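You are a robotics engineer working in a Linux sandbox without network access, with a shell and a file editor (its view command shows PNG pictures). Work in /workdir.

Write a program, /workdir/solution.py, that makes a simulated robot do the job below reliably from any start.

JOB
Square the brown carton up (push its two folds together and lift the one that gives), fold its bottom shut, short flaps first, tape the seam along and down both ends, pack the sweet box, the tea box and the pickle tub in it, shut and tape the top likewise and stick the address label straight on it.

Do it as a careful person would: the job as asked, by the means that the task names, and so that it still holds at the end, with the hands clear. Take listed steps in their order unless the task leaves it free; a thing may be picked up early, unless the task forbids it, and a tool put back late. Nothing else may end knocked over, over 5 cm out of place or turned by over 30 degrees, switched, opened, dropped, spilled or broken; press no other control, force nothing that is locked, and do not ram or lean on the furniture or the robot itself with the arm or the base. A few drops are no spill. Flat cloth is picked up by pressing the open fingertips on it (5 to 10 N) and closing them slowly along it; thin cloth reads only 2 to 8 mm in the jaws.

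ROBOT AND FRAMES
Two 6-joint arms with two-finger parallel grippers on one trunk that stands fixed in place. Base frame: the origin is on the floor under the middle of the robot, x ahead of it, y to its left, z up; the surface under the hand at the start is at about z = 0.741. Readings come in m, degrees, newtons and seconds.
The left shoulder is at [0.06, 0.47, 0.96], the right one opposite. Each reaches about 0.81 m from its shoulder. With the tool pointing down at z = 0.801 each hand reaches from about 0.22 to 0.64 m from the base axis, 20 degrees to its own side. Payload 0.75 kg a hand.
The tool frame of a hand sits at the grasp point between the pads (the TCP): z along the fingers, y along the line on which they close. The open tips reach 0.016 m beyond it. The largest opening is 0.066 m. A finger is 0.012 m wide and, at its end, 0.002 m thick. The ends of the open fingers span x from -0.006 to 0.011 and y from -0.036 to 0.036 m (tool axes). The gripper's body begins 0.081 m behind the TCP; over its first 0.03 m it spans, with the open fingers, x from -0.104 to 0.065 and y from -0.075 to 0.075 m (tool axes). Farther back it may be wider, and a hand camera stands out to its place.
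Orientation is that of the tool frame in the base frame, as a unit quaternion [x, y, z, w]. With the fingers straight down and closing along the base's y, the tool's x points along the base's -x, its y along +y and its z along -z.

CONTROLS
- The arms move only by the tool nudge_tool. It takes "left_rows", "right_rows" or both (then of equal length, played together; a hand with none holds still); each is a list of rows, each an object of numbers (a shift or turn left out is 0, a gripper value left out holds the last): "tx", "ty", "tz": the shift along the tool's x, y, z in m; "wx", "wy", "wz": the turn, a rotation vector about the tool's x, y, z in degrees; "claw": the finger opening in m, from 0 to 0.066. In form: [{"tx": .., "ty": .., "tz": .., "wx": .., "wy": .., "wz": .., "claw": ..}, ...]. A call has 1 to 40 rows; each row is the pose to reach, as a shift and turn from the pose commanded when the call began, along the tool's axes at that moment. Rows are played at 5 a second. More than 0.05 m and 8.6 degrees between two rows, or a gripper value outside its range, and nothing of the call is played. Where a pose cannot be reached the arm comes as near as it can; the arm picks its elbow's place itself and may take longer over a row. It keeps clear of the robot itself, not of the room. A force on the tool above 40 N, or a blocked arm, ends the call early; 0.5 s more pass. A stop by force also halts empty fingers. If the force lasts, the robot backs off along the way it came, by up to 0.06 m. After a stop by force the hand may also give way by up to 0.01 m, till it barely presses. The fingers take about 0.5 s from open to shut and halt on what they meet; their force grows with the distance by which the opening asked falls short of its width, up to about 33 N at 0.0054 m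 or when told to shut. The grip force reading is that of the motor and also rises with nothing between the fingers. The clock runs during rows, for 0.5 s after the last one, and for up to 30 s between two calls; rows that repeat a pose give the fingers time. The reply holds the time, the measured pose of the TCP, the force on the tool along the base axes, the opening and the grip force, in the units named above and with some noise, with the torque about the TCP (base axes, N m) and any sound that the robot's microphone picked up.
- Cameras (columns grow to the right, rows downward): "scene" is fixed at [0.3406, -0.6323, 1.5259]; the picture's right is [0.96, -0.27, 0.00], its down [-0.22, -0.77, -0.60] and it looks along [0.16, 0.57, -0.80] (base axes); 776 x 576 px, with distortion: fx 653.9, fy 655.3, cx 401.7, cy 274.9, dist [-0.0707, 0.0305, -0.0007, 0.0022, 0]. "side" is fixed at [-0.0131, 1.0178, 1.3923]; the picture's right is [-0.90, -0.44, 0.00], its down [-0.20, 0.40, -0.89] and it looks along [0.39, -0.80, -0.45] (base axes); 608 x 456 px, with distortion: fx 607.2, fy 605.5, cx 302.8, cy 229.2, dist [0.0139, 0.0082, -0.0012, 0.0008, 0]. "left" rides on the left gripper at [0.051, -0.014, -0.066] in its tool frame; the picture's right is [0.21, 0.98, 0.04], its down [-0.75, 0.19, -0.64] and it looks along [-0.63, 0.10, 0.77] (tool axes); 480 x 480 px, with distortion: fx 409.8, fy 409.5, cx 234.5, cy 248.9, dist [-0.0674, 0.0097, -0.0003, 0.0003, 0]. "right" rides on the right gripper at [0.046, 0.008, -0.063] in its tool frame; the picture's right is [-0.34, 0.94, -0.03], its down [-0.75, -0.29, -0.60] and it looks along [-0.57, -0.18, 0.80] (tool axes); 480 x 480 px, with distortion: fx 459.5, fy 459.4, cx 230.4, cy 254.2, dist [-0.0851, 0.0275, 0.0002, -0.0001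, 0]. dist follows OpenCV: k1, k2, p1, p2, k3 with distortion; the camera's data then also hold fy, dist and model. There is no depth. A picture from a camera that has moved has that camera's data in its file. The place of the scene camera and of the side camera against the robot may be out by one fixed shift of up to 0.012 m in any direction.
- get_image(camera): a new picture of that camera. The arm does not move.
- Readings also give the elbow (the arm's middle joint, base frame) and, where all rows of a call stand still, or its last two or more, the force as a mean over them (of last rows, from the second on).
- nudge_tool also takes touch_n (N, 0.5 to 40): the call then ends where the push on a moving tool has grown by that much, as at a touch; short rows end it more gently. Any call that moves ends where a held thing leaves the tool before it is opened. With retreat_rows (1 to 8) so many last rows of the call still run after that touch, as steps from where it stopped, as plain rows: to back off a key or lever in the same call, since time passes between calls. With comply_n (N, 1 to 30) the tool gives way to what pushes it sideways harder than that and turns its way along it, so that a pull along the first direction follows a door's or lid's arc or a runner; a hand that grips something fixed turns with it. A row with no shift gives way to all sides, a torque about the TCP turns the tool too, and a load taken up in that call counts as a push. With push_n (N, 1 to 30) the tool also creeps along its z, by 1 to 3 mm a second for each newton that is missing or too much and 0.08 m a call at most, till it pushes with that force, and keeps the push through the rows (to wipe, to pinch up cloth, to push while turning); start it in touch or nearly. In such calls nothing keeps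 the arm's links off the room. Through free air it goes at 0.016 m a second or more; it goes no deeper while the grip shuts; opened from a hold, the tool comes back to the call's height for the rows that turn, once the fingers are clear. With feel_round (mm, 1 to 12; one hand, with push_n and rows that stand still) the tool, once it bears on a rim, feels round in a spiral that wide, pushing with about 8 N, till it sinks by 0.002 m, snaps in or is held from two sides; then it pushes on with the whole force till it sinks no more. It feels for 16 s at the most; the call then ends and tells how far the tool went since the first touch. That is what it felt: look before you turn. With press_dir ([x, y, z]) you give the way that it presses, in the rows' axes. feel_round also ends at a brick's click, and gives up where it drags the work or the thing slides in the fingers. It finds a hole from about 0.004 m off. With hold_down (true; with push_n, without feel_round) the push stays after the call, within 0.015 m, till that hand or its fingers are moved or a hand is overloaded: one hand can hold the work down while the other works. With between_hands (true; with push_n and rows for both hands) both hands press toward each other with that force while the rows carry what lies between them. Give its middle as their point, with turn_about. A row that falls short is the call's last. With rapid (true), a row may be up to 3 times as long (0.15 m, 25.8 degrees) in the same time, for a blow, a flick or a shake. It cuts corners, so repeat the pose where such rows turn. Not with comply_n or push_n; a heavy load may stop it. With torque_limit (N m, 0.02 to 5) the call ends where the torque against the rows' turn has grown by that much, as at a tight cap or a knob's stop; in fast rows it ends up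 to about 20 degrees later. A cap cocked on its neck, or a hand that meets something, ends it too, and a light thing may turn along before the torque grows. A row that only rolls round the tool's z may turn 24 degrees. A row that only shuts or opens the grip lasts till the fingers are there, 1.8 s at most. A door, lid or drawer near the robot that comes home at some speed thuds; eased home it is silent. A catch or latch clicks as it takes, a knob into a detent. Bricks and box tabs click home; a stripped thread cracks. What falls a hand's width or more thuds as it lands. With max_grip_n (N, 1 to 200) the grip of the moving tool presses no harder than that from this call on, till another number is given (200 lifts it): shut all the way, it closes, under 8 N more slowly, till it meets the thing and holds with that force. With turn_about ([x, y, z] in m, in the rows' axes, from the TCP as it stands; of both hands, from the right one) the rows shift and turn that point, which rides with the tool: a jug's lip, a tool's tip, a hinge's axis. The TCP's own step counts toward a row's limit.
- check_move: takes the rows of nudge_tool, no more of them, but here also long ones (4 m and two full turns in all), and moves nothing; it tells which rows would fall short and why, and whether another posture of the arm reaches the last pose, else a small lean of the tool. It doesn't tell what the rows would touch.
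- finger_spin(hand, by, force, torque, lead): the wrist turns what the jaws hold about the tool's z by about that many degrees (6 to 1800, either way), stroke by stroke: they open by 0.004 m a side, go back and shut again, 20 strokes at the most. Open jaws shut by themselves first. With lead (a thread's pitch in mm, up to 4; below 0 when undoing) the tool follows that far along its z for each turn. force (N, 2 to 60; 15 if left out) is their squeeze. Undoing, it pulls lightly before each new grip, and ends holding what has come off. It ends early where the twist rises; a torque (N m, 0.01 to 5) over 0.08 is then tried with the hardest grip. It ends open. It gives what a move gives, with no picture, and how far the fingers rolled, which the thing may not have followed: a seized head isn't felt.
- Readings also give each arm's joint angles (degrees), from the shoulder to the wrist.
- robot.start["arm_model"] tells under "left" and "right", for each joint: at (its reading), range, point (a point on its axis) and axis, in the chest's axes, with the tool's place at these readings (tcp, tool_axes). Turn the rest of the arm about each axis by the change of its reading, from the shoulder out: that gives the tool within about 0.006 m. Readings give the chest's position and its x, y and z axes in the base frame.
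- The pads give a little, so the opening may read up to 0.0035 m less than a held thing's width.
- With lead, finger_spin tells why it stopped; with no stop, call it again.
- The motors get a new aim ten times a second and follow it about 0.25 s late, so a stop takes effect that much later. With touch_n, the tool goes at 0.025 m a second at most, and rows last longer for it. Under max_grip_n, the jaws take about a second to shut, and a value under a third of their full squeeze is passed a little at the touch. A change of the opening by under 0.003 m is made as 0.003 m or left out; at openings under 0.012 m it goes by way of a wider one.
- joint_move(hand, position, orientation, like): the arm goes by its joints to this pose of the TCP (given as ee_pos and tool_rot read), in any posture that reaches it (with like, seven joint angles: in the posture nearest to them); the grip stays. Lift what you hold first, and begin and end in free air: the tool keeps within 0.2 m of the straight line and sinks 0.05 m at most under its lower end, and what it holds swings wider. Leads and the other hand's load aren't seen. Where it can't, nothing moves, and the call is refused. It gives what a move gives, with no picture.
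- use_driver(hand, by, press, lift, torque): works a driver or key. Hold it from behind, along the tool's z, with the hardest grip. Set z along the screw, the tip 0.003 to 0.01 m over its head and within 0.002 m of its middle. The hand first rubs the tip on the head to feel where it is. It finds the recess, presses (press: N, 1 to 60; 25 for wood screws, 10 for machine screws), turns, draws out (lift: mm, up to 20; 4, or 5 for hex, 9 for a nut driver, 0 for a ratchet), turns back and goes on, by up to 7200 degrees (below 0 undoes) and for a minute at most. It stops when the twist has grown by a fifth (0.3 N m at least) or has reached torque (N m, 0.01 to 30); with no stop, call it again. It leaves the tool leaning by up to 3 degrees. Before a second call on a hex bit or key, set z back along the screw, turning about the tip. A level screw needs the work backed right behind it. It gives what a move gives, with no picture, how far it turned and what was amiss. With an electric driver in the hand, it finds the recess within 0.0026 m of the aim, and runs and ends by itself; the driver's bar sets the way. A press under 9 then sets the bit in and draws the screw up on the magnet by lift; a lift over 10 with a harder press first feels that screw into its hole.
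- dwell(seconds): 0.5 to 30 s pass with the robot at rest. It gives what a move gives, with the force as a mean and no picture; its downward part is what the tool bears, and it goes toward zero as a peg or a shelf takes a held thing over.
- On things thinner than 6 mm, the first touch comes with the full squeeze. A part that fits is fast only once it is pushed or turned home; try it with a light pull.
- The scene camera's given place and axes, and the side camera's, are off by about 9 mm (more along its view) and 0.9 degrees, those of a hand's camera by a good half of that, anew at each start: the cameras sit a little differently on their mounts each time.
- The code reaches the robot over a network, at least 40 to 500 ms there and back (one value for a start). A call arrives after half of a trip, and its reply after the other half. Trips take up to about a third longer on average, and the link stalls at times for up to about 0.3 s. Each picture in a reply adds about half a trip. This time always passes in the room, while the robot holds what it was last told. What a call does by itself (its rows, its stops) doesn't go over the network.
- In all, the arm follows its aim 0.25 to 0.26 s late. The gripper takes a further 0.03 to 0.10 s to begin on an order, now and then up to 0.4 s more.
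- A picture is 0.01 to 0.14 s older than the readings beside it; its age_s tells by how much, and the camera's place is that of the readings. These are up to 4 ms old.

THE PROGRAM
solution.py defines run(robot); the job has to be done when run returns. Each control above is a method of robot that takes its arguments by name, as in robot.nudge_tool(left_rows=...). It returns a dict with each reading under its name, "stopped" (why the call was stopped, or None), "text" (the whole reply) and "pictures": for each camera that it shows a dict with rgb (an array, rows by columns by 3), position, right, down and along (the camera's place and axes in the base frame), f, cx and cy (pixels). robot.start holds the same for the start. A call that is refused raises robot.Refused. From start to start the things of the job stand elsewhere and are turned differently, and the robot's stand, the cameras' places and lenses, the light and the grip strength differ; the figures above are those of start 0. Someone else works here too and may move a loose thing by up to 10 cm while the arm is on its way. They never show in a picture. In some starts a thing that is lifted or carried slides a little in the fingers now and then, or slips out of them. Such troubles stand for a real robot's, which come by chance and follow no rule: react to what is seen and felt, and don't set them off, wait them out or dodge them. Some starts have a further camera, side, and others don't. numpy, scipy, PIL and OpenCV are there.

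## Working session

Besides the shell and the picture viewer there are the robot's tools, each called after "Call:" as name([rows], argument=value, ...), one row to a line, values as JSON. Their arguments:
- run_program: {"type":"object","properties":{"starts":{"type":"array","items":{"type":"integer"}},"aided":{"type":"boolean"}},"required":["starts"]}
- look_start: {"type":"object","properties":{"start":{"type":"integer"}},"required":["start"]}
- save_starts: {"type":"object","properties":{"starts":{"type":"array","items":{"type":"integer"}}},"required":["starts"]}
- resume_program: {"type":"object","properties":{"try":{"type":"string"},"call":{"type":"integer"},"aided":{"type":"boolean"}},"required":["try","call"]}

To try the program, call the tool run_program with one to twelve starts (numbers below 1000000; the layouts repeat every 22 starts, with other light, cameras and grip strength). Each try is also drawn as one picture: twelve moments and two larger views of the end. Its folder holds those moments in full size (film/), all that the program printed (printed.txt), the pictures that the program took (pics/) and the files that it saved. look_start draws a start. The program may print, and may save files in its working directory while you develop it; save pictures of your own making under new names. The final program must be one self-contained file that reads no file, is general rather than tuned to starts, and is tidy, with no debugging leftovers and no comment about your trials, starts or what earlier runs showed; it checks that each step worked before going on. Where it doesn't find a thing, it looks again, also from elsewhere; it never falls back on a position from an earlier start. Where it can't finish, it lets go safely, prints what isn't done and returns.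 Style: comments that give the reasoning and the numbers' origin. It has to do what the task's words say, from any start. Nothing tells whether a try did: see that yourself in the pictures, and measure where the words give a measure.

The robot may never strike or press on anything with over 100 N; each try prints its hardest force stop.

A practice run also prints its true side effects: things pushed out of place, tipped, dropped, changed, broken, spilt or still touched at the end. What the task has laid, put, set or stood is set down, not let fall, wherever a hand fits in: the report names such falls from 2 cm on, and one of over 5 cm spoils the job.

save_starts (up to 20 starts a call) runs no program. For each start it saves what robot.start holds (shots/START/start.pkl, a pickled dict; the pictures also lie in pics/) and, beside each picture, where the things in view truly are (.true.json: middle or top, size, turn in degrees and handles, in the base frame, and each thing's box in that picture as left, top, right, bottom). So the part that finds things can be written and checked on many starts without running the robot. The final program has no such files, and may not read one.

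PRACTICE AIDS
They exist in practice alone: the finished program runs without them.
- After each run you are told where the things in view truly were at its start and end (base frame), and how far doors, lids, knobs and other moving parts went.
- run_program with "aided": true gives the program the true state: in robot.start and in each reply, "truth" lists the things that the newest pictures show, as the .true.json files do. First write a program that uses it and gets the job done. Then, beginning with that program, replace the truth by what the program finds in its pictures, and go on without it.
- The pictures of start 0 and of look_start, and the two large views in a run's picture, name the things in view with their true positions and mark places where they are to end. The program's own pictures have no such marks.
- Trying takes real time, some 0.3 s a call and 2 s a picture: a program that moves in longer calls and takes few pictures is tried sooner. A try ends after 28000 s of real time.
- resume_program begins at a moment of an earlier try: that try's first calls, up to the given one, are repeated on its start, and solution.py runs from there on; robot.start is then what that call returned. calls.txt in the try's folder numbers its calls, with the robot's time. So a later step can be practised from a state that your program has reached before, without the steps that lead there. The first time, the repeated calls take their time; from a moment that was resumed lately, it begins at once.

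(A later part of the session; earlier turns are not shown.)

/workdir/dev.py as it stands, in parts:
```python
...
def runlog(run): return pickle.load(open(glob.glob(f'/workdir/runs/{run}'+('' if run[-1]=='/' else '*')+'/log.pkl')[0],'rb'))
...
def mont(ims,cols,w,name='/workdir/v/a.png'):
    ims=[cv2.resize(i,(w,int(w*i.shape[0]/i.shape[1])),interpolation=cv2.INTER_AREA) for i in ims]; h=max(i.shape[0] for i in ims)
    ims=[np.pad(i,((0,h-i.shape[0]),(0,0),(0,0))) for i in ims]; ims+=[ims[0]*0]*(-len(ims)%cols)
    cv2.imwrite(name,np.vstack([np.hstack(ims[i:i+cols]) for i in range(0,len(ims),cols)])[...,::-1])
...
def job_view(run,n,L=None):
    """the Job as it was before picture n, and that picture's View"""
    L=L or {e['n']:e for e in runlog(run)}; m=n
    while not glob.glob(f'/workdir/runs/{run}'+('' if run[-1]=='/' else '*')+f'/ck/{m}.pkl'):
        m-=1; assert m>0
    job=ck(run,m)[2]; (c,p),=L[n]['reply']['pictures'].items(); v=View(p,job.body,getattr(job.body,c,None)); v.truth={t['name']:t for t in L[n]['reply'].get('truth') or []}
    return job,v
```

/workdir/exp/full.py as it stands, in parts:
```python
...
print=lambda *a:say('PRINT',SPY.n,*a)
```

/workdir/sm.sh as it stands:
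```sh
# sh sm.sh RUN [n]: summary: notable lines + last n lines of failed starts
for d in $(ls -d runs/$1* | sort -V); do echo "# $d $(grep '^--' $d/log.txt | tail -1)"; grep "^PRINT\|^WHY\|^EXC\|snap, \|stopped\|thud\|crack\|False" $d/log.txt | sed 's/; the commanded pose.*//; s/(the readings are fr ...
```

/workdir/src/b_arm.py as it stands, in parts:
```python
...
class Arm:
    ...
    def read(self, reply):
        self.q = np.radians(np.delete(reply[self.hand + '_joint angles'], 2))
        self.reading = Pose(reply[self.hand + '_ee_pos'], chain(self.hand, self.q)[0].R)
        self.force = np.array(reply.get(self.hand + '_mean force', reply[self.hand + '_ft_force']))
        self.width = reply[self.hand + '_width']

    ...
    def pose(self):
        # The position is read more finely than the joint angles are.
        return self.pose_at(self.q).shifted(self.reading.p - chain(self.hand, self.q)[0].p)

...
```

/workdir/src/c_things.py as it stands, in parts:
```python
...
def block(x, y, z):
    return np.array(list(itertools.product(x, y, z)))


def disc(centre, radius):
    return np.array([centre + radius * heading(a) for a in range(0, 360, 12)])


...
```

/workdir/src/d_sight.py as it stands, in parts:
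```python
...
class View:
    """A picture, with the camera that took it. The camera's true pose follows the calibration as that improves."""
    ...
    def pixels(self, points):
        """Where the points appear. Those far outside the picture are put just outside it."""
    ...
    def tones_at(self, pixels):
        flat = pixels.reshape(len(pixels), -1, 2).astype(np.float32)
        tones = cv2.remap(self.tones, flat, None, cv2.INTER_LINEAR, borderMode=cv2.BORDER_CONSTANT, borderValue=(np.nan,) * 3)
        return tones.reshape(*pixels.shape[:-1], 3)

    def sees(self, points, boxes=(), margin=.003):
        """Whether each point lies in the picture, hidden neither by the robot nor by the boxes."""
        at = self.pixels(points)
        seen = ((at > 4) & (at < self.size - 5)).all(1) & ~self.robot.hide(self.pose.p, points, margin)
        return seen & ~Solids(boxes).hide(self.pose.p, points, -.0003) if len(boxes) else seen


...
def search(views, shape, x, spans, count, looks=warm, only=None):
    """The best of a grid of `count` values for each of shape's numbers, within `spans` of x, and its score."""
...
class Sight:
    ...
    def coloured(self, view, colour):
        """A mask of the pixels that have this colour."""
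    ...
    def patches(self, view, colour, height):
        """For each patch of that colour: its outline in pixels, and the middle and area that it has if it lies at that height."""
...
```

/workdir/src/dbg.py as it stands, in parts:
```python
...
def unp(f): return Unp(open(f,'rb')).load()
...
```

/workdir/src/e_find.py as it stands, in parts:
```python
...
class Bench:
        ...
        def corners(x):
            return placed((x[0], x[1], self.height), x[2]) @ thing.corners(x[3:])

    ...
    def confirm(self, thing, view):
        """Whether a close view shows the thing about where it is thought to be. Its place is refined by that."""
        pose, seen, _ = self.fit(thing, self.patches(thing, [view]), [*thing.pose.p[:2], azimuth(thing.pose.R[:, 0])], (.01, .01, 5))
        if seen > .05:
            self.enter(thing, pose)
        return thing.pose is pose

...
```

Call:
run_program(starts=[29,31,34,35,24,26,5,11], aided=true)

```text
start 29: the program ran to its end; ended at 1240 s after 604 calls; force stops 1, the hardest at 40 N; side effects: none; picture: runs/070_start29/film.png
truly, at the start (base frame, m): brown carton middle [0.36, -0.242, 0.747], turned -69.0 degrees; sweet box middle [0.501, -0.094, 0.763], turned 16.0 degrees; brown carton inside top [0.318, -0.257, 0.823], turned -69.0 degrees; tea box middle [0.351, 0.102, 0.765], turned -169.0 degrees; pickle tub middle [0.323, 0.021, 0.767], turned -96.0 degrees; address label middle [0.506, 0.092, 0.82], turned -59.0 degrees; label feeder middle [0.529, 0.106, 0.782], turned -59.0 degrees; brown carton back top flap middle [0.497, -0.35, 0.756], turned to 0.0 degrees (shut 90.0, open 0.0); brown carton back wall middle [0.414, -0.382, 0.756], turned to 178.0 degrees (shut 90.0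, open 0.0); brown carton right top flap middle [0.504, -0.379, 0.749], turned to -0.0 degrees (shut 90.0, open 0.0); brown carton right wall middle [0.424, -0.41, 0.749], turned to 2.0 degrees (shut 90.0, open 0.0); brown carton left top flap middle [0.429, -0.183, 0.753], turned to 0.0 degrees (shut 90.0, open 0.0); brown carton back bottom flap middle [0.331, -0.413, 0.756], turned to 0.0 degrees (shut 90.0, open 0.0); brown carton left wall middle [0.349, -0.213, 0.753], turned to 2.0 degrees (shut 90.0, open 0.0); brown carton right bottom flap middle [0.345, -0.44, 0.749], turned to -0.0 degrees (shut 90.0, open 0.0); leaflet middle [0.711, -0.368, 0.878], turned -88.0 degrees
truly, at the end (base frame, m): brown carton middle [0.34, -0.144, 0.797], turned 156.0 degrees; sweet box middle [0.428, -0.107, 0.771], turned 72.0 degrees; brown carton inside top [0.371, -0.074, 0.753], turned 156.0 degrees; tea box middle [0.293, -0.068, 0.773], turned -116.0 degrees; pickle tub middle [0.352, -0.106, 0.77], turned -154.0 degrees; address label middle [0.385, -0.045, 0.852], turned -112.0 degrees; roti cloth middle [0.437, 0.401, 0.764], its own corners [[0.441, 0.444, 0.746], [0.469, 0.381, 0.746], [0.377, 0.33, 0.748], [0.395, 0.445, 0.776]], 17% lying open; red tape gun middle [0.443, -0.596, 0.774], turned 7.0 degrees
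truly, parts that move: brown carton back top flap turns from 90 (shut) to 0 (open) degrees: 0 at the start, -88.4 to 90.4 on the way, 88.1 at the end; brown carton back wall turns from 90 (shut) to 0 (open) degrees: 178 at the start, 45 to 178 on the way, 91.6 at the end; brown carton right top flap turns from 90 (shut) to 0 (open) degrees: -0 at the start, -0 to 115.3 on the way, 89.6 at the end; brown carton right wall turns from 90 (shut) to 0 (open) degrees: 2 at the start, 2 to 135 on the way, 88.4 at the end; brown carton left top flap turns from 90 (shut) to 0 (open) degrees: 0 at the start, -1.5 to 105.1 on the way, 89.6 at the end; brown carton back bottom flap turns from 90 (shut) to 0 (open) degrees: 0 at the start, -19.9 to 90.9 on the way, 90 at the end; brown carton left wall turns from 90 (shut) to 0 (open) degrees: 2 at the start, 2 to 135 on the way, 88.3 at the end; brown carton right bottom flap turns from 90 (shut) to 0 (open) degrees: -0 at the start, -0 to 103.8 on the way, 89.7 at the end

start 31: the program ran to its end; ended at 1084 s after 622 calls; force stops 0; side effects: none; picture: runs/070_start31/film.png
truly, at the start (base frame, m): brown carton middle [0.508, -0.109, 0.735], turned -87.0 degrees; sweet box middle [0.395, 0.14, 0.751], turned 94.0 degrees; brown carton inside top [0.464, -0.111, 0.811], turned -87.0 degrees; tea box middle [0.48, 0.126, 0.753], turned 64.0 degrees; pickle tub middle [0.46, 0.28, 0.755], turned -17.0 degrees; address label middle [0.644, 0.199, 0.808], turned -82.0 degrees; brown carton left bottom flap middle [0.422, -0.084, 0.741], turned to 0.0 degrees (shut 90.0, open 0.0); brown carton front bottom flap middle [0.42, -0.114, 0.735], turned to 0.0 degrees (shut 90.0, open 0.0); brown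 carton back bottom flap middle [0.428, -0.264, 0.744], turned to 0.0 degrees (shut 90.0, open 0.0); brown carton left wall middle [0.507, -0.079, 0.741], turned to 2.0 degrees (shut 90.0, open 0.0); brown carton right bottom flap middle [0.433, -0.293, 0.737], turned to -0.0 degrees (shut 90.0, open 0.0); brown carton back wall middle [0.517, -0.259, 0.744], turned to 178.0 degrees (shut 90.0, open 0.0); brown carton right wall middle [0.518, -0.289, 0.737], turned to 2.0 degrees (shut 90.0, open 0.0); brown carton left top flap middle [0.592, -0.074, 0.741], turned to 0.0 degrees (shut 90.0, open 0.0); brown carton front top flap middle [0.597, -0.104, 0.735], turned to 0.0 degrees (shut 90.0, open 0.0); brown carton back top flap middle [0.605, -0.254, 0.744], turned to 0.0 degrees (shut 90.0, open 0.0)
truly, at the end (base frame, m): brown carton middle [0.397, -0.109, 0.785], turned 148.0 degrees; sweet box middle [0.485, -0.085, 0.758], turned -117.0 degrees; brown carton inside top [0.437, -0.044, 0.741], turned 148.0 degrees; tea box middle [0.362, -0.027, 0.76], turned 60.0 degrees; pickle tub middle [0.417, -0.068, 0.758], turned -20.0 degrees; address label middle [0.457, -0.018, 0.839], turned -122.0 degrees
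truly, parts that move: brown carton left bottom flap turns from 90 (shut) to 0 (open) degrees: 0 at the start, 0 to 117.4 on the way, 89.7 at the end; brown carton front bottom flap turns from 90 (shut) to 0 (open) degrees: 0 at the start, -0.5 to 90.4 on the way, 90 at the end; brown carton back bottom flap turns from 90 (shut) to 0 (open) degrees: 0 at the start, -22.6 to 90.8 on the way, 90 at the end; brown carton left wall turns from 90 (shut) to 0 (open) degrees: 2 at the start, 2 to 135 on the way, 87.9 at the end; brown carton right bottom flap turns from 90 (shut) to 0 (open) degrees: -0 at the start, -0 to 102.8 on the way, 89.7 at the end; brown carton back wall turns from 90 (shut) to 0 (open) degrees: 178 at the start, 45 to 178 on the way, 92.1 at the end; brown carton right wall turns from 90 (shut) to 0 (open) degrees: 2 at the start, 2 to 135 on the way, 87.9 at the end; brown carton left top flap turns from 90 (shut) to 0 (open) degrees: 0 at the start, -1.4 to 111 on the way, 90 at the end

start 34: the program ran to its end; ended at 1040 s after 553 calls; force stops 0; side effects: none; picture: runs/070_start34/film.png
truly, at the start (base frame, m): brown carton middle [0.521, -0.136, 0.739], turned -100.0 degrees; sweet box middle [0.503, 0.224, 0.755], turned 171.0 degrees; brown carton inside top [0.477, -0.128, 0.816], turned -100.0 degrees; tea box middle [0.677, 0.255, 0.757], turned -166.0 degrees; pickle tub middle [0.443, 0.086, 0.758], turned -101.0 degrees; address label middle [0.617, 0.14, 0.813], turned -81.0 degrees; brown carton left bottom flap middle [0.443, -0.092, 0.746], turned to 0.0 degrees (shut 90.0, open 0.0); brown carton front bottom flap middle [0.434, -0.121, 0.739], turned to 0.0 degrees (shut 90.0, open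 0.0); brown carton back bottom flap middle [0.409, -0.269, 0.748], turned to 0.0 degrees (shut 90.0, open 0.0); brown carton left wall middle [0.526, -0.106, 0.746], turned to 2.0 degrees (shut 90.0, open 0.0); brown carton right bottom flap middle [0.408, -0.299, 0.742], turned to -0.0 degrees (shut 90.0, open 0.0); brown carton back wall middle [0.496, -0.284, 0.748], turned to 178.0 degrees (shut 90.0, open 0.0); brown carton right wall middle [0.491, -0.313, 0.742], turned to 2.0 degrees (shut 90.0, open 0.0); roti cloth middle [0.557, 0.518, 0.756], its own corners [[0.563, 0.561, 0.738], [0.588, 0.496, 0.738], [0.494, 0.45, 0.74], [0.518, 0.564, 0.768]], 17% lying open; brown carton left top flap middle [0.61, -0.12, 0.746], turned to 0.0 degrees (shut 90.0, open 0.0); brown carton front top flap middle [0.609, -0.151, 0.739], turned to 0.0 degrees (shut 90.0, open 0.0)
truly, at the end (base frame, m): sweet box middle [0.484, -0.073, 0.762], turned 61.0 degrees; brown carton inside top [0.433, -0.031, 0.745], turned 148.0 degrees; pickle tub middle [0.412, -0.057, 0.761], turned -144.0 degrees; address label middle [0.449, -0.002, 0.843], turned -120.0 degrees
truly, parts that move: brown carton left bottom flap turns from 90 (shut) to 0 (open) degrees: 0 at the start, -0.6 to 116.6 on the way, 89.7 at the end; brown carton front bottom flap turns from 90 (shut) to 0 (open) degrees: 0 at the start, -0.6 to 90.4 on the way, 90 at the end; brown carton back bottom flap turns from 90 (shut) to 0 (open) degrees: 0 at the start, -17.3 to 90.6 on the way, 90 at the end; brown carton left wall turns from 90 (shut) to 0 (open) degrees: 2 at the start, 2 to 135 on the way, 88.4 at the end; brown carton right bottom flap turns from 90 (shut) to 0 (open) degrees: -0 at the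 start, -0 to 103.3 on the way, 89.7 at the end; brown carton back wall turns from 90 (shut) to 0 (open) degrees: 178 at the start, 45 to 178 on the way, 91.6 at the end; brown carton right wall turns from 90 (shut) to 0 (open) degrees: 2 at the start, 2 to 135 on the way, 88.4 at the end; brown carton left top flap turns from 90 (shut) to 0 (open) degrees: 0 at the start, -1.5 to 108.6 on the way, 90 at the end

start 35: the program ran to its end; ended at 624 s after 378 calls; force stops 0; side effects: none; picture: runs/070_start35/film.png
truly, at the start (base frame, m): brown carton middle [0.505, -0.108, 0.742], turned -94.0 degrees; sweet box middle [0.43, 0.238, 0.759], turned 173.0 degrees; brown carton inside top [0.461, -0.105, 0.819], turned -94.0 degrees; tea box middle [0.557, 0.237, 0.761], turned 132.0 degrees; pickle tub middle [0.412, 0.088, 0.762], turned -8.0 degrees; address label middle [0.638, 0.138, 0.816], turned -94.0 degrees; brown carton left bottom flap middle [0.423, -0.072, 0.749], turned to 0.0 degrees (shut 90.0, open 0.0); brown carton front bottom flap middle [0.416, -0.102, 0.742], turned to 0.0 degrees (shut 90.0, open 0.0); brown carton back bottom flap middle [0.406, -0.251, 0.751], turned to 0.0 degrees (shut 90.0, open 0.0); brown carton right bottom flap middle [0.407, -0.282, 0.745], turned to -0.0 degrees (shut 90.0, open 0.0); brown carton left wall middle [0.507, -0.078, 0.749], turned to 2.0 degrees (shut 90.0, open 0.0); brown carton back wall middle [0.494, -0.258, 0.751], turned to 178.0 degrees (shut 90.0, open 0.0); brown carton right wall middle [0.492, -0.288, 0.745], turned to 2.0 degrees (shut 90.0, open 0.0); brown carton left top flap middle [0.592, -0.084, 0.749], turned to 0.0 degrees (shut 90.0, open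 0.0)
truly, at the end (base frame, m): brown carton middle [0.401, -0.058, 0.793], turned 178.0 degrees; sweet box middle [0.447, 0.344, 0.759], turned -162.0 degrees; brown carton inside top [0.404, 0.018, 0.748], turned 178.0 degrees; tea box middle [0.592, 0.286, 0.761], turned 161.0 degrees; pickle tub middle [0.417, 0.505, 0.762], turned -12.0 degrees; address label middle [0.638, 0.138, 0.816], turned -94.0 degrees; brown carton front top flap middle [0.4, -0.086, 0.87], turned to -45.4 degrees (shut 90.0, open 0.0); brown carton right top flap middle [0.295, 0.023, 0.878], turned to 1.1 degrees (shut 90.0, open 0.0); brown carton right wall middle [0.294, 0.023, 0.793], turned to 87.7 degrees (shut 90.0, open 0.0); brown carton back top flap middle [0.402, 0.122, 0.871], turned to -44.4 degrees (shut 90.0, open 0.0); brown carton left top flap middle [0.509, 0.014, 0.878], turned to -1.4 degrees (shut 90.0, open 0.0); brown carton front bottom flap middle [0.402, -0.02, 0.742], turned to 90.2 degrees (shut 90.0, open 0.0); brown carton right bottom flap middle [0.332, 0.023, 0.746], turned to 89.9 degrees (shut 90.0, open 0.0); brown carton back wall middle [0.401, 0.095, 0.793], turned to 92.3 degrees (shut 90.0, open 0.0); brown carton left wall middle [0.508, 0.014, 0.793], turned to 87.7 degrees (shut 90.0, open 0.0); brown carton back bottom flap middle [0.4, 0.057, 0.742], turned to 90.2 degrees (shut 90.0, open 0.0)
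truly, parts that move: brown carton left bottom flap turns from 90 (shut) to 0 (open) degrees: 0 at the start, 0 to 115.8 on the way, 89.9 at the end; brown carton front bottom flap turns from 90 (shut) to 0 (open) degrees: 0 at the start, -0.9 to 90.4 on the way, 90.2 at the end; brown carton back bottom flap turns from 90 (shut) to 0 (open) degrees: 0 at the start, -19.5 to 90.8 on the way, 90.2 at the end; brown carton right bottom flap turns from 90 (shut) to 0 (open) degrees: -0 at the start, -0.2 to 102.2 on the way, 89.9 at the end; brown carton left wall turns from 90 (shut) to 0 (open) degrees: 2 at the start, 2 to 135 on the way, 87.7 at the end; brown carton back wall turns from 90 (shut) to 0 (open) degrees: 178 at the start, 45 to 178 on the way, 92.3 at the end; brown carton right wall turns from 90 (shut) to 0 (open) degrees: 2 at the start, 2 to 135 on the way, 87.7 at the end; brown carton left top flap turns from 90 (shut) to 0 (open) degrees: 0 at the start, -1.5 to 0 on the way, -1.4 at the end

start 24: the program ran to its end; ended at 352 s after 181 calls; force stops 0; side effects: none; picture: runs/070_start24/film.png
truly, at the start (base frame, m): brown carton middle [0.401, -0.193, 0.748], turned -75.0 degrees; sweet box middle [0.331, -0.009, 0.765], turned 146.0 degrees; brown carton inside top [0.358, -0.204, 0.824], turned -75.0 degrees; tea box middle [0.418, 0.049, 0.767], turned -93.0 degrees; pickle tub middle [0.377, 0.201, 0.766], turned 176.0 degrees; address label middle [0.532, 0.028, 0.821], turned -98.0 degrees; brown carton left bottom flap middle [0.311, -0.185, 0.754], turned to 0.0 degrees (shut 90.0, open 0.0); brown carton front bottom flap middle [0.315, -0.215, 0.748], turned to 0.0 degrees (shut 90.0, open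 0.0); brown carton left wall middle [0.394, -0.163, 0.754], turned to 2.0 degrees (shut 90.0, open 0.0); brown carton back bottom flap middle [0.353, -0.36, 0.757], turned to 0.0 degrees (shut 90.0, open 0.0); brown carton back wall middle [0.439, -0.338, 0.757], turned to 178.0 degrees (shut 90.0, open 0.0); brown carton left top flap middle [0.476, -0.142, 0.754], turned to 0.0 degrees (shut 90.0, open 0.0); brown carton front top flap middle [0.487, -0.17, 0.748], turned to 0.0 degrees (shut 90.0, open 0.0); brown carton right bottom flap middle [0.365, -0.388, 0.75], turned to -0.0 degrees (shut 90.0, open 0.0); brown carton right wall middle [0.447, -0.367, 0.75], turned to 2.0 degrees (shut 90.0, open 0.0); brown carton back top flap middle [0.525, -0.315, 0.757], turned to 0.0 degrees (shut 90.0, open 0.0)
truly, at the end (base frame, m): brown carton middle [0.41, -0.199, 0.748], turned -77.0 degrees; sweet box middle [0.61, 0.181, 0.765], turned 154.0 degrees; brown carton inside top [0.367, -0.209, 0.824], turned -77.0 degrees; tea box middle [0.611, 0.472, 0.767], turned 1.0 degrees; pickle tub middle [0.265, 0.403, 0.766], turned 140.0 degrees; address label middle [0.532, 0.028, 0.821], turned -98.0 degrees; brown carton back bottom flap middle [0.355, -0.358, 0.798], turned to 0.0 degrees (shut 90.0, open 0.0); brown carton right bottom flap middle [0.367, -0.39, 0.771], turned to -0.0 degrees (shut 90.0, open 0.0); brown carton back wall middle [0.442, -0.338, 0.798], turned to 162.1 degrees (shut 90.0, open 0.0); brown carton right wall middle [0.449, -0.372, 0.771], turned to 17.9 degrees (shut 90.0, open 0.0); brown carton front bottom flap middle [0.324, -0.219, 0.748], turned to 0.3 degrees (shut 90.0, open 0.0); brown carton left bottom flap middle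 [0.32, -0.185, 0.775], turned to 0.0 degrees (shut 90.0, open 0.0); brown carton back top flap middle [0.529, -0.319, 0.798], turned to 0.0 degrees (shut 90.0, open 0.0); brown carton left wall middle [0.403, -0.166, 0.775], turned to 17.9 degrees (shut 90.0, open 0.0); brown carton right top flap middle [0.532, -0.353, 0.771], turned to 0.0 degrees (shut 90.0, open 0.0); brown carton front top flap middle [0.497, -0.18, 0.748], turned to 0.2 degrees (shut 90.0, open 0.0)
truly, parts that move: brown carton left bottom flap turns from 90 (shut) to 0 (open) degrees: 0 at the start, 0 to 0 on the way, 0 at the end; brown carton front bottom flap turns from 90 (shut) to 0 (open) degrees: 0 at the start, 0 to 0.3 on the way, 0.3 at the end; brown carton left wall turns from 90 (shut) to 0 (open) degrees: 2 at the start, 2 to 59.1 on the way, 17.9 at the end; brown carton back bottom flap turns from 90 (shut) to 0 (open) degrees: 0 at the start, 0 to 0 on the way, 0 at the end; brown carton back wall turns from 90 (shut) to 0 (open) degrees: 178 at the start, 120.9 to 178 on the way, 162.1 at the end; brown carton left top flap turns from 90 (shut) to 0 (open) degrees: 0 at the start, 0 to 0 on the way, 0 at the end; brown carton front top flap turns from 90 (shut) to 0 (open) degrees: 0 at the start, 0 to 0.2 on the way, 0.2 at the end; brown carton right bottom flap turns from 90 (shut) to 0 (open) degrees: -0 at the start, -0 to -0 on the way, -0 at the end

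start 26: the program ran to its end; ended at 160 s after 90 calls; force stops 0; side effects: none; picture: runs/070_start26/film.png
truly, at the start (base frame, m): brown carton middle [0.538, -0.137, 0.746], turned -122.0 degrees; sweet box middle [0.375, 0.117, 0.762], turned -48.0 degrees; brown carton inside top [0.5, -0.113, 0.823], turned -122.0 degrees; tea box middle [0.613, 0.035, 0.764], turned 155.0 degrees; pickle tub middle [0.493, 0.08, 0.766], turned 138.0 degrees; address label middle [0.533, 0.231, 0.82], turned -112.0 degrees; brown carton back bottom flap middle [0.383, -0.217, 0.755], turned to 0.0 degrees (shut 90.0, open 0.0); brown carton right bottom flap middle [0.37, -0.245, 0.749], turned to -0.0 degrees (shut 90.0, open 0.0); brown carton back wall middle [0.458, -0.264, 0.755], turned to 178.0 degrees (shut 90.0, open 0.0); brown carton right wall middle [0.442, -0.29, 0.749], turned to 2.0 degrees (shut 90.0, open 0.0); brown carton front bottom flap middle [0.462, -0.09, 0.746], turned to 0.0 degrees (shut 90.0, open 0.0); brown carton left bottom flap middle [0.482, -0.066, 0.753], turned to 0.0 degrees (shut 90.0, open 0.0); brown carton left wall middle [0.554, -0.111, 0.753], turned to 2.0 degrees (shut 90.0, open 0.0); brown carton back top flap middle [0.534, -0.311, 0.755], turned to 0.0 degrees (shut 90.0, open 0.0); brown carton right top flap middle [0.514, -0.335, 0.749], turned to -0.0 degrees (shut 90.0, open 0.0); brown carton front top flap middle [0.613, -0.184, 0.746], turned to 0.0 degrees (shut 90.0, open 0.0)
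truly, at the end (base frame, m): brown carton middle [0.538, -0.137, 0.746], turned -122.0 degrees; sweet box middle [0.375, 0.117, 0.762], turned -48.0 degrees; brown carton inside top [0.5, -0.113, 0.823], turned -122.0 degrees; tea box middle [0.613, 0.035, 0.764], turned 155.0 degrees; pickle tub middle [0.493, 0.08, 0.766], turned 138.0 degrees; address label middle [0.533, 0.231, 0.82], turned -112.0 degrees; label feeder middle [0.557, 0.221, 0.782], turned -112.0 degrees; brown carton left bottom flap middle [0.482, -0.066, 0.753], turned to 0.0 degrees (shut 90.0, open 0.0); brown carton front bottom flap middle [0.462, -0.09, 0.746], turned to 0.0 degrees (shut 90.0, open 0.0); brown carton right wall middle [0.442, -0.29, 0.749], turned to 2.0 degrees (shut 90.0, open 0.0); brown carton right top flap middle [0.514, -0.335, 0.749], turned to -0.0 degrees (shut 90.0, open 0.0); red tape gun middle [0.598, -0.529, 0.773], turned 48.0 degrees; brown carton back wall middle [0.458, -0.264, 0.755], turned to 178.0 degrees (shut 90.0, open 0.0); brown carton right bottom flap middle [0.37, -0.245, 0.749], turned to -0.0 degrees (shut 90.0, open 0.0); brown carton back top flap middle [0.534, -0.311, 0.755], turned to 0.0 degrees (shut 90.0, open 0.0); brown carton back bottom flap middle [0.383, -0.217, 0.755], turned to 0.0 degrees (shut 90.0, open 0.0)
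truly, parts that move: brown carton back bottom flap turns from 90 (shut) to 0 (open) degrees: 0 at the start, 0 to 0 on the way, 0 at the end; brown carton right bottom flap turns from 90 (shut) to 0 (open) degrees: -0 at the start, -0 to -0 on the way, -0 at the end; brown carton back wall turns from 90 (shut) to 0 (open) degrees: 178 at the start, 178 to 178 on the way, 178 at the end; brown carton right wall turns from 90 (shut) to 0 (open) degrees: 2 at the start, 2 to 2 on the way, 2 at the end; brown carton front bottom flap turns from 90 (shut) to 0 (open) degrees: 0 at the start, 0 to 0 on the way, 0 at the end; brown carton left bottom flap turns from 90 (shut) to 0 (open) degrees: 0 at the start, 0 to 0 on the way, 0 at the end; brown carton left wall turns from 90 (shut) to 0 (open) degrees: 2 at the start, 2 to 2 on the way, 2 at the end; brown carton back top flap turns from 90 (shut) to 0 (open) degrees: 0 at the start, 0 to 0 on the way, 0 at the end

start 5: the program ran to its end; ended at 905 s after 441 calls; force stops 1, the hardest at 43 N; side effects: parcel right top is still touched; parcel front top is still touched; parcel back top is still touched; picture: runs/070_start5/film.png
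truly, at the start (base frame, m): brown carton middle [0.46, -0.073, 0.741], turned -63.0 degrees; sweet box middle [0.355, 0.15, 0.758], turned 68.0 degrees; brown carton inside top [0.42, -0.093, 0.818], turned -63.0 degrees; tea box middle [0.459, 0.303, 0.76], turned 101.0 degrees; pickle tub middle [0.37, 0.286, 0.76], turned 48.0 degrees; address label middle [0.635, 0.13, 0.815], turned -61.0 degrees; roti cloth middle [0.501, 0.525, 0.758], its own corners [[0.505, 0.568, 0.74], [0.532, 0.504, 0.74], [0.44, 0.454, 0.742], [0.46, 0.57, 0.77]], 17% lying open; brown carton left bottom flap middle [0.371, -0.085, 0.748], turned to 0.0 degrees (shut 90.0, open 0.0); brown carton front bottom flap middle [0.381, -0.113, 0.741], turned to 0.0 degrees (shut 90.0, open 0.0); brown carton left wall middle [0.446, -0.046, 0.748], turned to 2.0 degrees (shut 90.0, open 0.0); label feeder middle [0.658, 0.143, 0.777], turned -61.0 degrees; brown carton back bottom flap middle [0.449, -0.247, 0.75], turned to 0.0 degrees (shut 90.0, open 0.0); brown carton left top flap middle [0.522, -0.007, 0.748], turned to 0.0 degrees (shut 90.0, open 0.0); brown carton front top flap middle [0.539, -0.032, 0.741], turned to 0.0 degrees (shut 90.0, open 0.0); brown carton right bottom flap middle [0.467, -0.272, 0.744], turned to -0.0 degrees (shut 90.0, open 0.0); brown carton back wall middle [0.528, -0.206, 0.75], turned to 178.0 degrees (shut 90.0, open 0.0)
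truly, at the end (base frame, m): brown carton middle [0.41, -0.068, 0.792], turned 166.0 degrees; sweet box middle [0.493, -0.032, 0.765], turned 77.0 degrees; brown carton inside top [0.428, 0.006, 0.747], turned 166.0 degrees; tea box middle [0.352, 0.01, 0.768], turned 78.0 degrees; pickle tub middle [0.419, -0.031, 0.763], turned 64.0 degrees; address label middle [0.635, 0.13, 0.815], turned -61.0 degrees; brown carton right top flap middle [0.358, 0.025, 0.831], turned to 101.5 degrees (shut 90.0, open 0.0); brown carton front top flap middle [0.415, -0.046, 0.873], turned to 37.3 degrees (shut 90.0, open 0.0); brown carton right wall middle [0.322, 0.033, 0.792], turned to 87.6 degrees (shut 90.0, open 0.0); brown carton back top flap middle [0.432, 0.045, 0.843], turned to 89.5 degrees (shut 90.0, open 0.0); brown carton left top flap middle [0.492, -0.011, 0.839], turned to 89.6 degrees (shut 90.0, open 0.0); brown carton right bottom flap middle [0.359, 0.025, 0.745], turned to 89.7 degrees (shut 90.0, open 0.0); brown carton back wall middle [0.441, 0.082, 0.792], turned to 92.4 degrees (shut 90.0, open 0.0); brown carton front bottom flap middle [0.419, -0.031, 0.741], turned to 90.0 degrees (shut 90.0, open 0.0); brown carton back bottom flap middle [0.432, 0.045, 0.741], turned to 90.0 degrees (shut 90.0, open 0.0); brown carton left wall middle [0.529, -0.018, 0.792], turned to 87.6 degrees (shut 90.0, open 0.0)
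truly, parts that move: brown carton left bottom flap turns from 90 (shut) to 0 (open) degrees: 0 at the start, 0 to 116.8 on the way, 89.7 at the end; brown carton front bottom flap turns from 90 (shut) to 0 (open) degrees: 0 at the start, -1.3 to 90.4 on the way, 90 at the end; brown carton left wall turns from 90 (shut) to 0 (open) degrees: 2 at the start, 2 to 135 on the way, 87.6 at the end; brown carton back bottom flap turns from 90 (shut) to 0 (open) degrees: 0 at the start, -22.1 to 90.8 on the way, 90 at the end; brown carton left top flap turns from 90 (shut) to 0 (open) degrees: 0 at the start, -1.5 to 107.7 on the way, 89.6 at the end; brown carton front top flap turns from 90 (shut) to 0 (open) degrees: 0 at the start, -89.9 to 37.5 on the way, 37.3 at the end; brown carton right bottom flap turns from 90 (shut) to 0 (open) degrees: -0 at the start, -0 to 103.7 on the way, 89.7 at the end; brown carton back wall turns from 90 (shut) to 0 (open) degrees: 178 at the start, 45 to 178 on the way, 92.4 at the end

start 11: the program ran to its end; ended at 1012 s after 558 calls; force stops 0; side effects: none; picture: runs/070_start11/film.png
truly, at the start (base frame, m): brown carton middle [0.301, -0.249, 0.745], turned -80.0 degrees; sweet box middle [0.328, 0.031, 0.76], turned -95.0 degrees; brown carton inside top [0.258, -0.256, 0.821], turned -80.0 degrees; tea box middle [0.39, -0.083, 0.762], turned -127.0 degrees; pickle tub middle [0.402, 0.139, 0.764], turned 158.0 degrees; address label middle [0.588, -0.056, 0.818], turned -94.0 degrees; leaflet middle [0.679, -0.404, 0.876], turned -109.0 degrees; brown carton back top flap middle [0.414, -0.381, 0.754], turned to 0.0 degrees (shut 90.0, open 0.0); brown carton back wall middle [0.327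, -0.396, 0.754], turned to 178.0 degrees (shut 90.0, open 0.0); red tape gun middle [0.311, -0.605, 0.772], turned -43.0 degrees; brown carton left wall middle [0.296, -0.219, 0.751], turned to 2.0 degrees (shut 90.0, open 0.0); brown carton left top flap middle [0.38, -0.205, 0.751], turned to 0.0 degrees (shut 90.0, open 0.0); brown carton left bottom flap middle [0.213, -0.233, 0.751], turned to 0.0 degrees (shut 90.0, open 0.0); brown carton back bottom flap middle [0.239, -0.411, 0.754], turned to 0.0 degrees (shut 90.0, open 0.0); brown carton front top flap middle [0.389, -0.234, 0.745], turned to 0.0 degrees (shut 90.0, open 0.0); brown carton front bottom flap middle [0.214, -0.263, 0.745], turned to 0.0 degrees (shut 90.0, open 0.0)
truly, at the end (base frame, m): brown carton middle [0.335, -0.131, 0.869], turned -26.0 degrees; sweet box middle [0.435, 0.579, 0.76], turned -129.0 degrees; brown carton inside top [0.368, -0.061, 0.914], turned -26.0 degrees; tea box middle [0.571, 0.549, 0.762], turned 9.0 degrees; pickle tub middle [0.402, 0.139, 0.764], turned 158.0 degrees; address label middle [0.588, -0.056, 0.818], turned -94.0 degrees; brown carton left bottom flap middle [0.307, -0.033, 0.916], turned to 90.0 degrees (shut 90.0, open 0.0); brown carton right bottom flap middle [0.432, -0.091, 0.916], turned to 90.0 degrees (shut 90.0, open 0.0); brown carton left wall middle [0.273, -0.016, 0.869], turned to 88.9 degrees (shut 90.0, open 0.0); brown carton right wall middle [0.466, -0.108, 0.869], turned to 88.9 degrees (shut 90.0, open 0.0); brown carton front bottom flap middle [0.352, -0.096, 0.92], turned to 90.2 degrees (shut 90.0, open 0.0); brown carton back bottom flap middle [0.388, -0.028, 0.92], turned to 90.3 degrees (shut 90.0, open 0.0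); brown carton back wall middle [0.404, 0.007, 0.869], turned to 91.1 degrees (shut 90.0, open 0.0); brown carton left top flap middle [0.273, -0.015, 0.784], turned to -1.3 degrees (shut 90.0, open 0.0); brown carton right top flap middle [0.465, -0.108, 0.784], turned to 0.8 degrees (shut 90.0, open 0.0); brown carton front top flap middle [0.336, -0.13, 0.781], turned to 1.9 degrees (shut 90.0, open 0.0)
truly, parts that move: brown carton back top flap turns from 90 (shut) to 0 (open) degrees: 0 at the start, -1.8 to 3.8 on the way, -0.9 at the end; brown carton back wall turns from 90 (shut) to 0 (open) degrees: 178 at the start, 45 to 178 on the way, 91.1 at the end; brown carton left wall turns from 90 (shut) to 0 (open) degrees: 2 at the start, 2 to 135 on the way, 88.9 at the end; brown carton left top flap turns from 90 (shut) to 0 (open) degrees: 0 at the start, -1.5 to 0.3 on the way, -1.3 at the end; brown carton left bottom flap turns from 90 (shut) to 0 (open) degrees: 0 at the start, -1.8 to 116 on the way, 90 at the end; brown carton back bottom flap turns from 90 (shut) to 0 (open) degrees: 0 at the start, -21 to 90.7 on the way, 90.3 at the end; brown carton front top flap turns from 90 (shut) to 0 (open) degrees: 0 at the start, -1.9 to 3.1 on the way, 1.9 at the end; brown carton front bottom flap turns from 90 (shut) to 0 (open) degrees: 0 at the start, -1 to 90.4 on the way, 90.2 at the end
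```

```bash
cd /workdir; sh sm.sh 070
```

```text
# runs/070_start5 -- shutting the top
TEXT 438 ['stopped in row 28 (right hand): the force on the tool passed its limit at 43 N 
EXC 438 Failed('a flap does not fold') shut>fold | ["raise Failed('a flap does not fold')"] 
# runs/070_start11 -- taping the bottom
taped 393 False [6,6,6,6,6,6,6,6,5,5,5,5,5] [7,7,8,8,8,8,8,8,7,7,7,6,5] | [8,8,8,8] | [0,0,1,1] |
taped 447 False [6,6,6,6,6,6,6,5,5,5,5,5,5] [7,7,7,8,8,8,7,8,7,7,7,6,5] | [8,8,8,8] | [0,0,1,1] |
taped 502 False [6,6,6,6,6,6,6,6,5,5,5,5,5] [7,7,8,8,8,8,8,8,7,7,7,6,5] | [8,8,8,8] | [0,0,1,1] |
taped 557 False [6,6,6,6,6,6,6,6,5,5,5,5,5] [7,7,8,8,8,8,7,7,7,7,7,6,5] | [8,8,8,8] | [0,0,1,1] |
EXC 557 Failed('the tape does not cover the seam and both ends') tape | ["raise Failed('the tape does not cover the seam and both ends')"] 
# runs/070_start24 -- squaring it up
EXC 181 Failed('the jaws missed the flap') square | ["raise Failed('the jaws missed the flap')"] 
# runs/070_start26 -- making room
confirm #65 sweet box False
confirm #72 sweet box False
confirm #79 sweet box False
confirm #86 sweet box False
EXC 90 Failed('the sweet box cannot be made out from close by') clear><genexpr>>put_aside>take>approach | ["raise Failed(f'the {thing.name} cannot be made out from close by')"] 
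# runs/070_start29 -- tidying up
confirm #118 sweet box False
TEXT 503 ['stopped in row 12 (left hand): the force on the tool passed its limit at 40 N  (hand on the other arm)
TEXT 525 ['heard: snap, rip']
TEXT 538 ['heard: rip, snap, rip']
# runs/070_start31 -- tidying up
PRINT 68 the fingers came down on the sweet box; trying again
TEXT 545 ['heard: snap, rip']
TEXT 557 ['heard: snap, rip']
# runs/070_start34 -- tidying up
TEXT 478 ['heard: snap, rip']
TEXT 490 ['heard: snap, rip']
# runs/070_start35 -- packing the sweet box
confirm #352 sweet box False
confirm #359 sweet box False
confirm #366 sweet box False
confirm #373 sweet box False
EXC 377 Failed('the sweet box cannot be made out from close by') <lambda>>pack>persist><lambda>>put_in>take>approach | ["raise Failed(f'the {thing.name} cannot be made out from close by')"] 
```

```bash
cd /workdir && cat > an/conf.py <<'E'
"""./py an/conf.py thing RUN/:n ... : masks and fits of close views"""
from dev import *
ims=[]
for a in sys.argv[2:]:
    run,n=a.split(':'); job,v=job_view(run,int(n)); B=job.bench; th=next(t for t in (*B.goods,B.gun,B.label) if sys.argv[1] in t.name)
    m=B.sight.coloured(v,th.colour); im=v.rgb.copy(); im2=im.copy(); im2[m]=(0,255,255)
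    P=B.patches(th,[v])
    for p in P: cv2.polylines(im2,[p[1].astype(np.int32)],True,(0,0,255),1)
    for x,y in v.pixels(th.pose@th.corners(th.size)): cv2.circle(im2,(int(x),int(y)),3,(255,0,0),-1)
    _fo=fit_outline
    import dev
    def fo(*a):
        r=_fo(*a); print('  fit',r[0][3:]*1e3,r[1]*1e3,r[2]); return r
    dev.fit_outline=fo
    c=v.tones_at(v.pixels(th.pose@(block((-.3,0,.3),(0,),(1,))*th.size)))-B.sight.casts[v.arm]
    print(a,[(round(p[2]/th.area,2)) for p in B.sight.patches(v,th.colour,B.height+th.size[2])],B.confirm(th,v),c.ravel(),B.sight.casts[v.arm]); dev.fit_outline=_fo
    ims+=[im,im2]
mont(ims,4 if len(ims)!=6 else 6,380 if len(ims)!=6 else 280)
E
./py an/conf.py sweet 070_start26/:65 070_start35/:352 070_start29/:118; sed -n '/^def fit_outline/,/^class Sight/p' src/d_sight.py
```

```text
  fit [109.  64.  45.] [3.29] [0.33]
070_start26/:65 [0.0, 0.01, 1.71] False [ 4.71  0.48 -0.19  4.7   0.48 -0.2   4.85  0.47 -0.2 ] [ 0.    0.03 -0.04]
  fit [110.45  64.8   45.  ] [3.49] [0.5]
070_start35/:352 [0.24, 0.39, 0.03, 0.42, 0.17, 1.14] False [ 5.29  0.29 -0.13  5.11  0.45 -0.22  4.94  0.52 -0.27] [ 0.   -0.14 -0.05]
070_start29/:118 [0.02, 0.05, 1.33] False [4.56 0.29 0.53 4.4  0.24 0.4  4.19 0.28 0.5 ] [ 0.   -0.11  0.  ]
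def fit_outline(sightings, corners, faint, x, doubt, blinds):
    """Fit x so that corners(x) fill the convex outline of the pixels in each (view, pixels).

    The thing may be larger where its first `faint` corners lie, and where the picture's border, the robot or
    one of the boxes `blinds` may cut the outline. Gives x, and for each outline its usual miss (m) and its uncut share.
    """
    x, doubt, measures = np.array(x, float), np.array(doubt), []
    first = corners(x)
    for view, pixels in sightings:
        reach = pixels @ BEARINGS.T
        beyond = view.ground(pixels[reach.argmax(0)] + 3 * BEARINGS, first[:, 2].mean())
        measures.append((view, reach.max(0) + .5, view.sees(beyond, blinds), norm(first.mean(0) - view.pose.p) / view.focal[0]))

    def misses(change):
        points, parts = corners(x + change * doubt), []
        for view, reach, whole, _ in measures:
            over = view.pixels(points) @ BEARINGS.T - reach
            parts.append(np.minimum(over.max(0), 0) + whole * (.9 * np.maximum(over[faint:].max(0), 0) + .1 * np.maximum(over.max(0), 0)))
        return np.concatenate(parts + [3 * change])

    change = np.zeros(len(x))
    for scale in (10, 1.5):
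        change = least_squares(misses, change, bounds=(-3, 3), loss='cauchy' if scale < 2 else 'soft_l1', f_scale=scale, max_nfev=25).x
    whole = np.array([m[2] for m in measures])
    metres = np.abs(misses(change)[:-len(x)]).reshape(whole.shape) * [m[3:] for m in measures]
    return x + change * doubt, (np.minimum(metres, .006).sum(1) + .004) / ((metres > 0).sum(1) + 1), whole.mean(1)


CARD_TONE = np.array([0, .19, .27])         # the carton's colour against white paper


class Sight:
```

View /workdir/v/a.png

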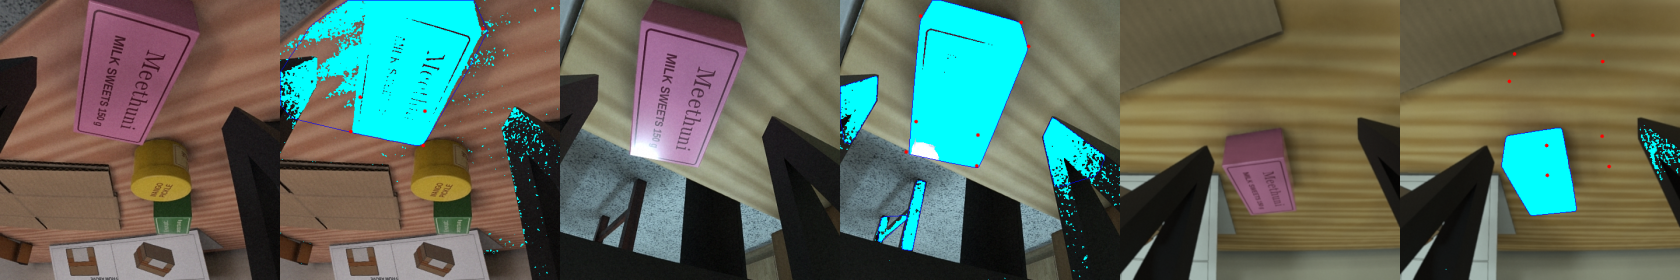

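```bash
cd /workdir && sed -n '/^class View/,/^def rim/p' src/d_sight.py | head -80; cat > an/tones.py <<'E'
from dev import *
import re
for d in sorted(sum((glob.glob(f'/workdir/runs/{r}*') for r in sys.argv[1:]),[])):
    run=d.split('/')[-1]+'/'; m=re.search(r'CK s1 #(\d+)',open(d+'/log.txt').read())
    if not m: continue
    job=unp(d+'/ck_s1.pkl')[2]; B=job.bench; b=job.body; L=runlog(run); S={k:[] for k in('sweet box','tea box','pickle tub','tape gun','wood')}
    for e in L[1:int(m[1])+1]:
        if e['kind']!='get_image':
            for a in b.arms: a.read(e['reply'])
            continue
        (c,p),=e['reply']['pictures'].items(); v=View(p,b,getattr(b,c,None))
        if v.arm not in B.sight.casts: continue
        for name,pts in [(t.name,t.pose@(block((-.3,-.1,.1,.3),(-.3,0,.3),(1,))*t.size)) for t in B.goods]+[('tape gun',B.gun.pose@disc(np.array([.037,.0095,.056]),.025)),('wood',B.table@block(np.arange(.02,.3,.013),np.arange(-.12,-.02,.03),(0,)))]:
            ok=v.sees(pts)
            if ok.mean()>.7: S[name].append(np.median(v.tones_at(v.pixels(pts))[ok],0)-B.sight.casts[v.arm])
    S={k:np.array(v or [[9,9,9]]) for k,v in S.items()}; f=lambda a:'%.2f/%.2f/%.2f'%(a.min(),np.median(a),a.max())
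    print(run[4:],'pink',f(S['sweet box']@[0,1,-1]),'w',f(S['wood']@[0,1,-1]),'| green',f(S['tea box']@[0,-1,.15]),'| red',f(S['tape gun']@[0,1,-.25]),'w %.2f'%(S['wood']@[0,1,-.25]).max(),'| yel',f(S['pickle tub'][:,2]),'w %.2f'%B.sight.wood)
E
./py an/tones.py 067 069 070 | sed 's/0\././g'
```

```text
class View:
    """A picture, with the camera that took it. The camera's true pose follows the calibration as that improves."""

    def __init__(self, picture, body, arm=None):
        self.rgb, self.body, self.arm = picture['rgb'], body, arm
        self.told, self.q = told_pose(picture), arm and arm.q
        self.focal = np.array([picture['f'], picture.get('fy', picture['f'])])
        self.centre, self.dist = np.array([picture['cx'], picture['cy']]), picture.get('dist', np.zeros(5))
        self.size = np.array(self.rgb.shape[1::-1])
        # Logarithms: brightness, red against green, green against blue. Shade changes only the first.
        r, g, b = cv2.split(np.log(cv2.GaussianBlur(self.rgb.astype(np.float32), (0, 0), .6) + 6))
        self.tones = np.dstack([(r + g + b) / 3, r - g, g - b])
        # Of its own arm, a hand's camera sees the fingers and what they carry.
        self.robot = Solids(TRUNK + [b for a in body.arms for b in a.boxes()[len(BODY) * (a is arm):]])
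        self.place()

    def place(self):
        errors = self.arm.errors[12:] if self.arm else self.body.scene_errors
        self.pose = self.told @ Pose(errors[:3], from_vec(errors[3:]))
        if self.arm:
            self.pose = self.arm.pose_at(self.q) @ chain(self.arm.hand, self.q)[0].inv() @ self.pose

    def pixels(self, points):
        """Where the points appear. Those far outside the picture are put just outside it."""
        local = (points - self.pose.p) @ self.pose.R
        x, y = (np.clip(local[..., k] / np.maximum(local[..., 2], 1e-4), -1, 1) for k in (0, 1))
        k1, k2, p1, p2, _ = self.dist
        r = x * x + y * y
        scale = 1 + r * (k1 + r * k2) + 2 * (p1 * y + p2 * x)
        return np.stack([x * scale + p2 * r, y * scale + p1 * r], -1) * self.focal + self.centre

    def ground(self, pixels, height):
        """The points at that height which appear at the pixels."""
        flat = cv2.undistortPoints(((pixels - self.centre) / self.focal).reshape(-1, 1, 2), np.eye(3), np.array(self.dist))
        rays = np.column_stack([flat[:, 0], np.ones(len(flat))]) @ self.pose.R.T
        return self.pose.p + rays * ((height - self.pose.p[2]) / np.minimum(rays[:, 2:], -.05))

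    def tones_at(self, pixels):
        flat = pixels.reshape(len(pixels), -1, 2).astype(np.float32)
        tones = cv2.remap(self.tones, flat, None, cv2.INTER_LINEAR, borderMode=cv2.BORDER_CONSTANT, borderValue=(np.nan,) * 3)
        return tones.reshape(*pixels.shape[:-1], 3)

    def sees(self, points, boxes=(), margin=.003):
        """Whether each point lies in the picture, hidden neither by the robot nor by the boxes."""
        at = self.pixels(points)
        seen = ((at > 4) & (at < self.size - 5)).all(1) & ~self.robot.hide(self.pose.p, points, margin)
        return seen & ~Solids(boxes).hide(self.pose.p, points, -.0003) if len(boxes) else seen


def warm(tones):
    """Card, tape and wood, as against the robot, the floor and paper."""
    return (tones[..., 1] + tones[..., 2] > .18) & (tones[..., 1] > -.15) & (tones[..., 2] > .02)


def pale(tones):
    return (np.abs(tones[..., 1:]).max(-1) < .22) & (tones[..., 0] > 4.4)


@lru_cache(maxsize=None)
def rim(half_x, half_y):
start1/ pink .20/.54/.60 w -.23/-.22/-.20 | green .35/.52/.62 | red .94/.95/.95 w .05 | yel .91/1.23/1.40 w .51
start13/ pink .60/.62/.62 w -.35/-.29/-.25 | green .41/.63/.82 | red .90/.93/.97 w .01 | yel .46/.49/1.05 w .59
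start16/ pink .28/.64/.66 w .00/.02/.04 | green .52/.59/.76 | red 1.06/1.12/1.13 w .20 | yel .47/1.36/1.82 w .42
start3/ pink .62/.70/.70 w -.09/-.05/-.04 | green .41/.66/.81 | red .94/.95/.95 w .18 | yel .81/.99/1.40 w .65
start10/ pink .18/.39/.51 w -.48/-.48/-.42 | green .56/.64/.74 | red .74/.74/.88 w .00 | yel 1.18/1.29/1.41 w .80
start12/ pink .60/.74/.75 w -.18/-.18/-.12 | green -.03/.67/.70 | red .74/.76/.86 w .13 | yel .57/.80/.94 w .46
start13/ pink .59/.61/.62 w -.34/-.30/-.25 | green .39/.66/.81 | red .90/.93/.97 w .01 | yel .50/.52/1.07 w .59
start2/ pink .58/.61/.75 w -.41/-.34/-.01 | green -.02/.66/.68 | red .87/.91/1.02 w .05 | yel .12/.97/1.14 w .66
start4/ pink .27/.55/.63 w -.24/-.22/-.03 | green .38/.78/.85 | red .80/.94/1.00 w .07 | yel 1.05/1.57/1.61 w .65
start6/ pink .64/.82/.85 w -.15/-.12/-.06 | green -.01/.68/.83 | red .98/1.11/1.13 w .11 | yel .55/1.55/1.60 w .38
start7/ pink .69/.77/.78 w -.49/-.47/-.40 | green .36/.72/.77 | red .88/1.00/1.01 w -.02 | yel .48/1.11/1.87 w .81
start9/ pink .57/.57/.57 w -.24/-.23/-.22 | green .47/.61/.75 | red .78/.89/.89 w .05 | yel 1.06/1.57/1.64 w .48
start11/ pink .68/.79/.80 w -.07/-.06/-.05 | green .45/.63/.80 | red .73/.90/.93 w .16 | yel .83/1.50/1.64 w .39
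start24/ pink .65/.70/.80 w -.34/-.31/-.28 | green .58/.80/.84 | red .90/1.05/1.16 w .06 | yel .71/.75/1.16 w .62
start26/ pink .55/.64/.64 w .01/.03/.04 | green .42/.63/.70 | red .90/.97/1.05 w .20 | yel 1.13/1.18/1.49 w .53
start29/ pink .39/.76/.80 w -.24/-.21/.03 | green .28/.84/.85 | red .78/1.09/1.10 w .12 | yel .44/1.47/1.50 w .56
start31/ pink .51/.73/.73 w -.06/-.05/-.04 | green .48/.70/.70 | red .82/.87/.94 w .15 | yel .98/1.53/1.73 w .47
start34/ pink .55/.60/.60 w -.20/-.20/-.15 | green .47/.47/.57 | red .07/.83/.89 w .10 | yel .85/1.21/1.41 w .46
start35/ pink .69/.84/.86 w -.14/-.14/-.11 | green .34/.67/.78 | red .92/.98/1.00 w .09 | yel .82/.92/1.03 w .51
start5/ pink .51/.63/.70 w -.19/-.09/-.03 | green .45/.72/.80 | red .86/.91/1.00 w .19 | yel .01/.91/1.23 w .44
```

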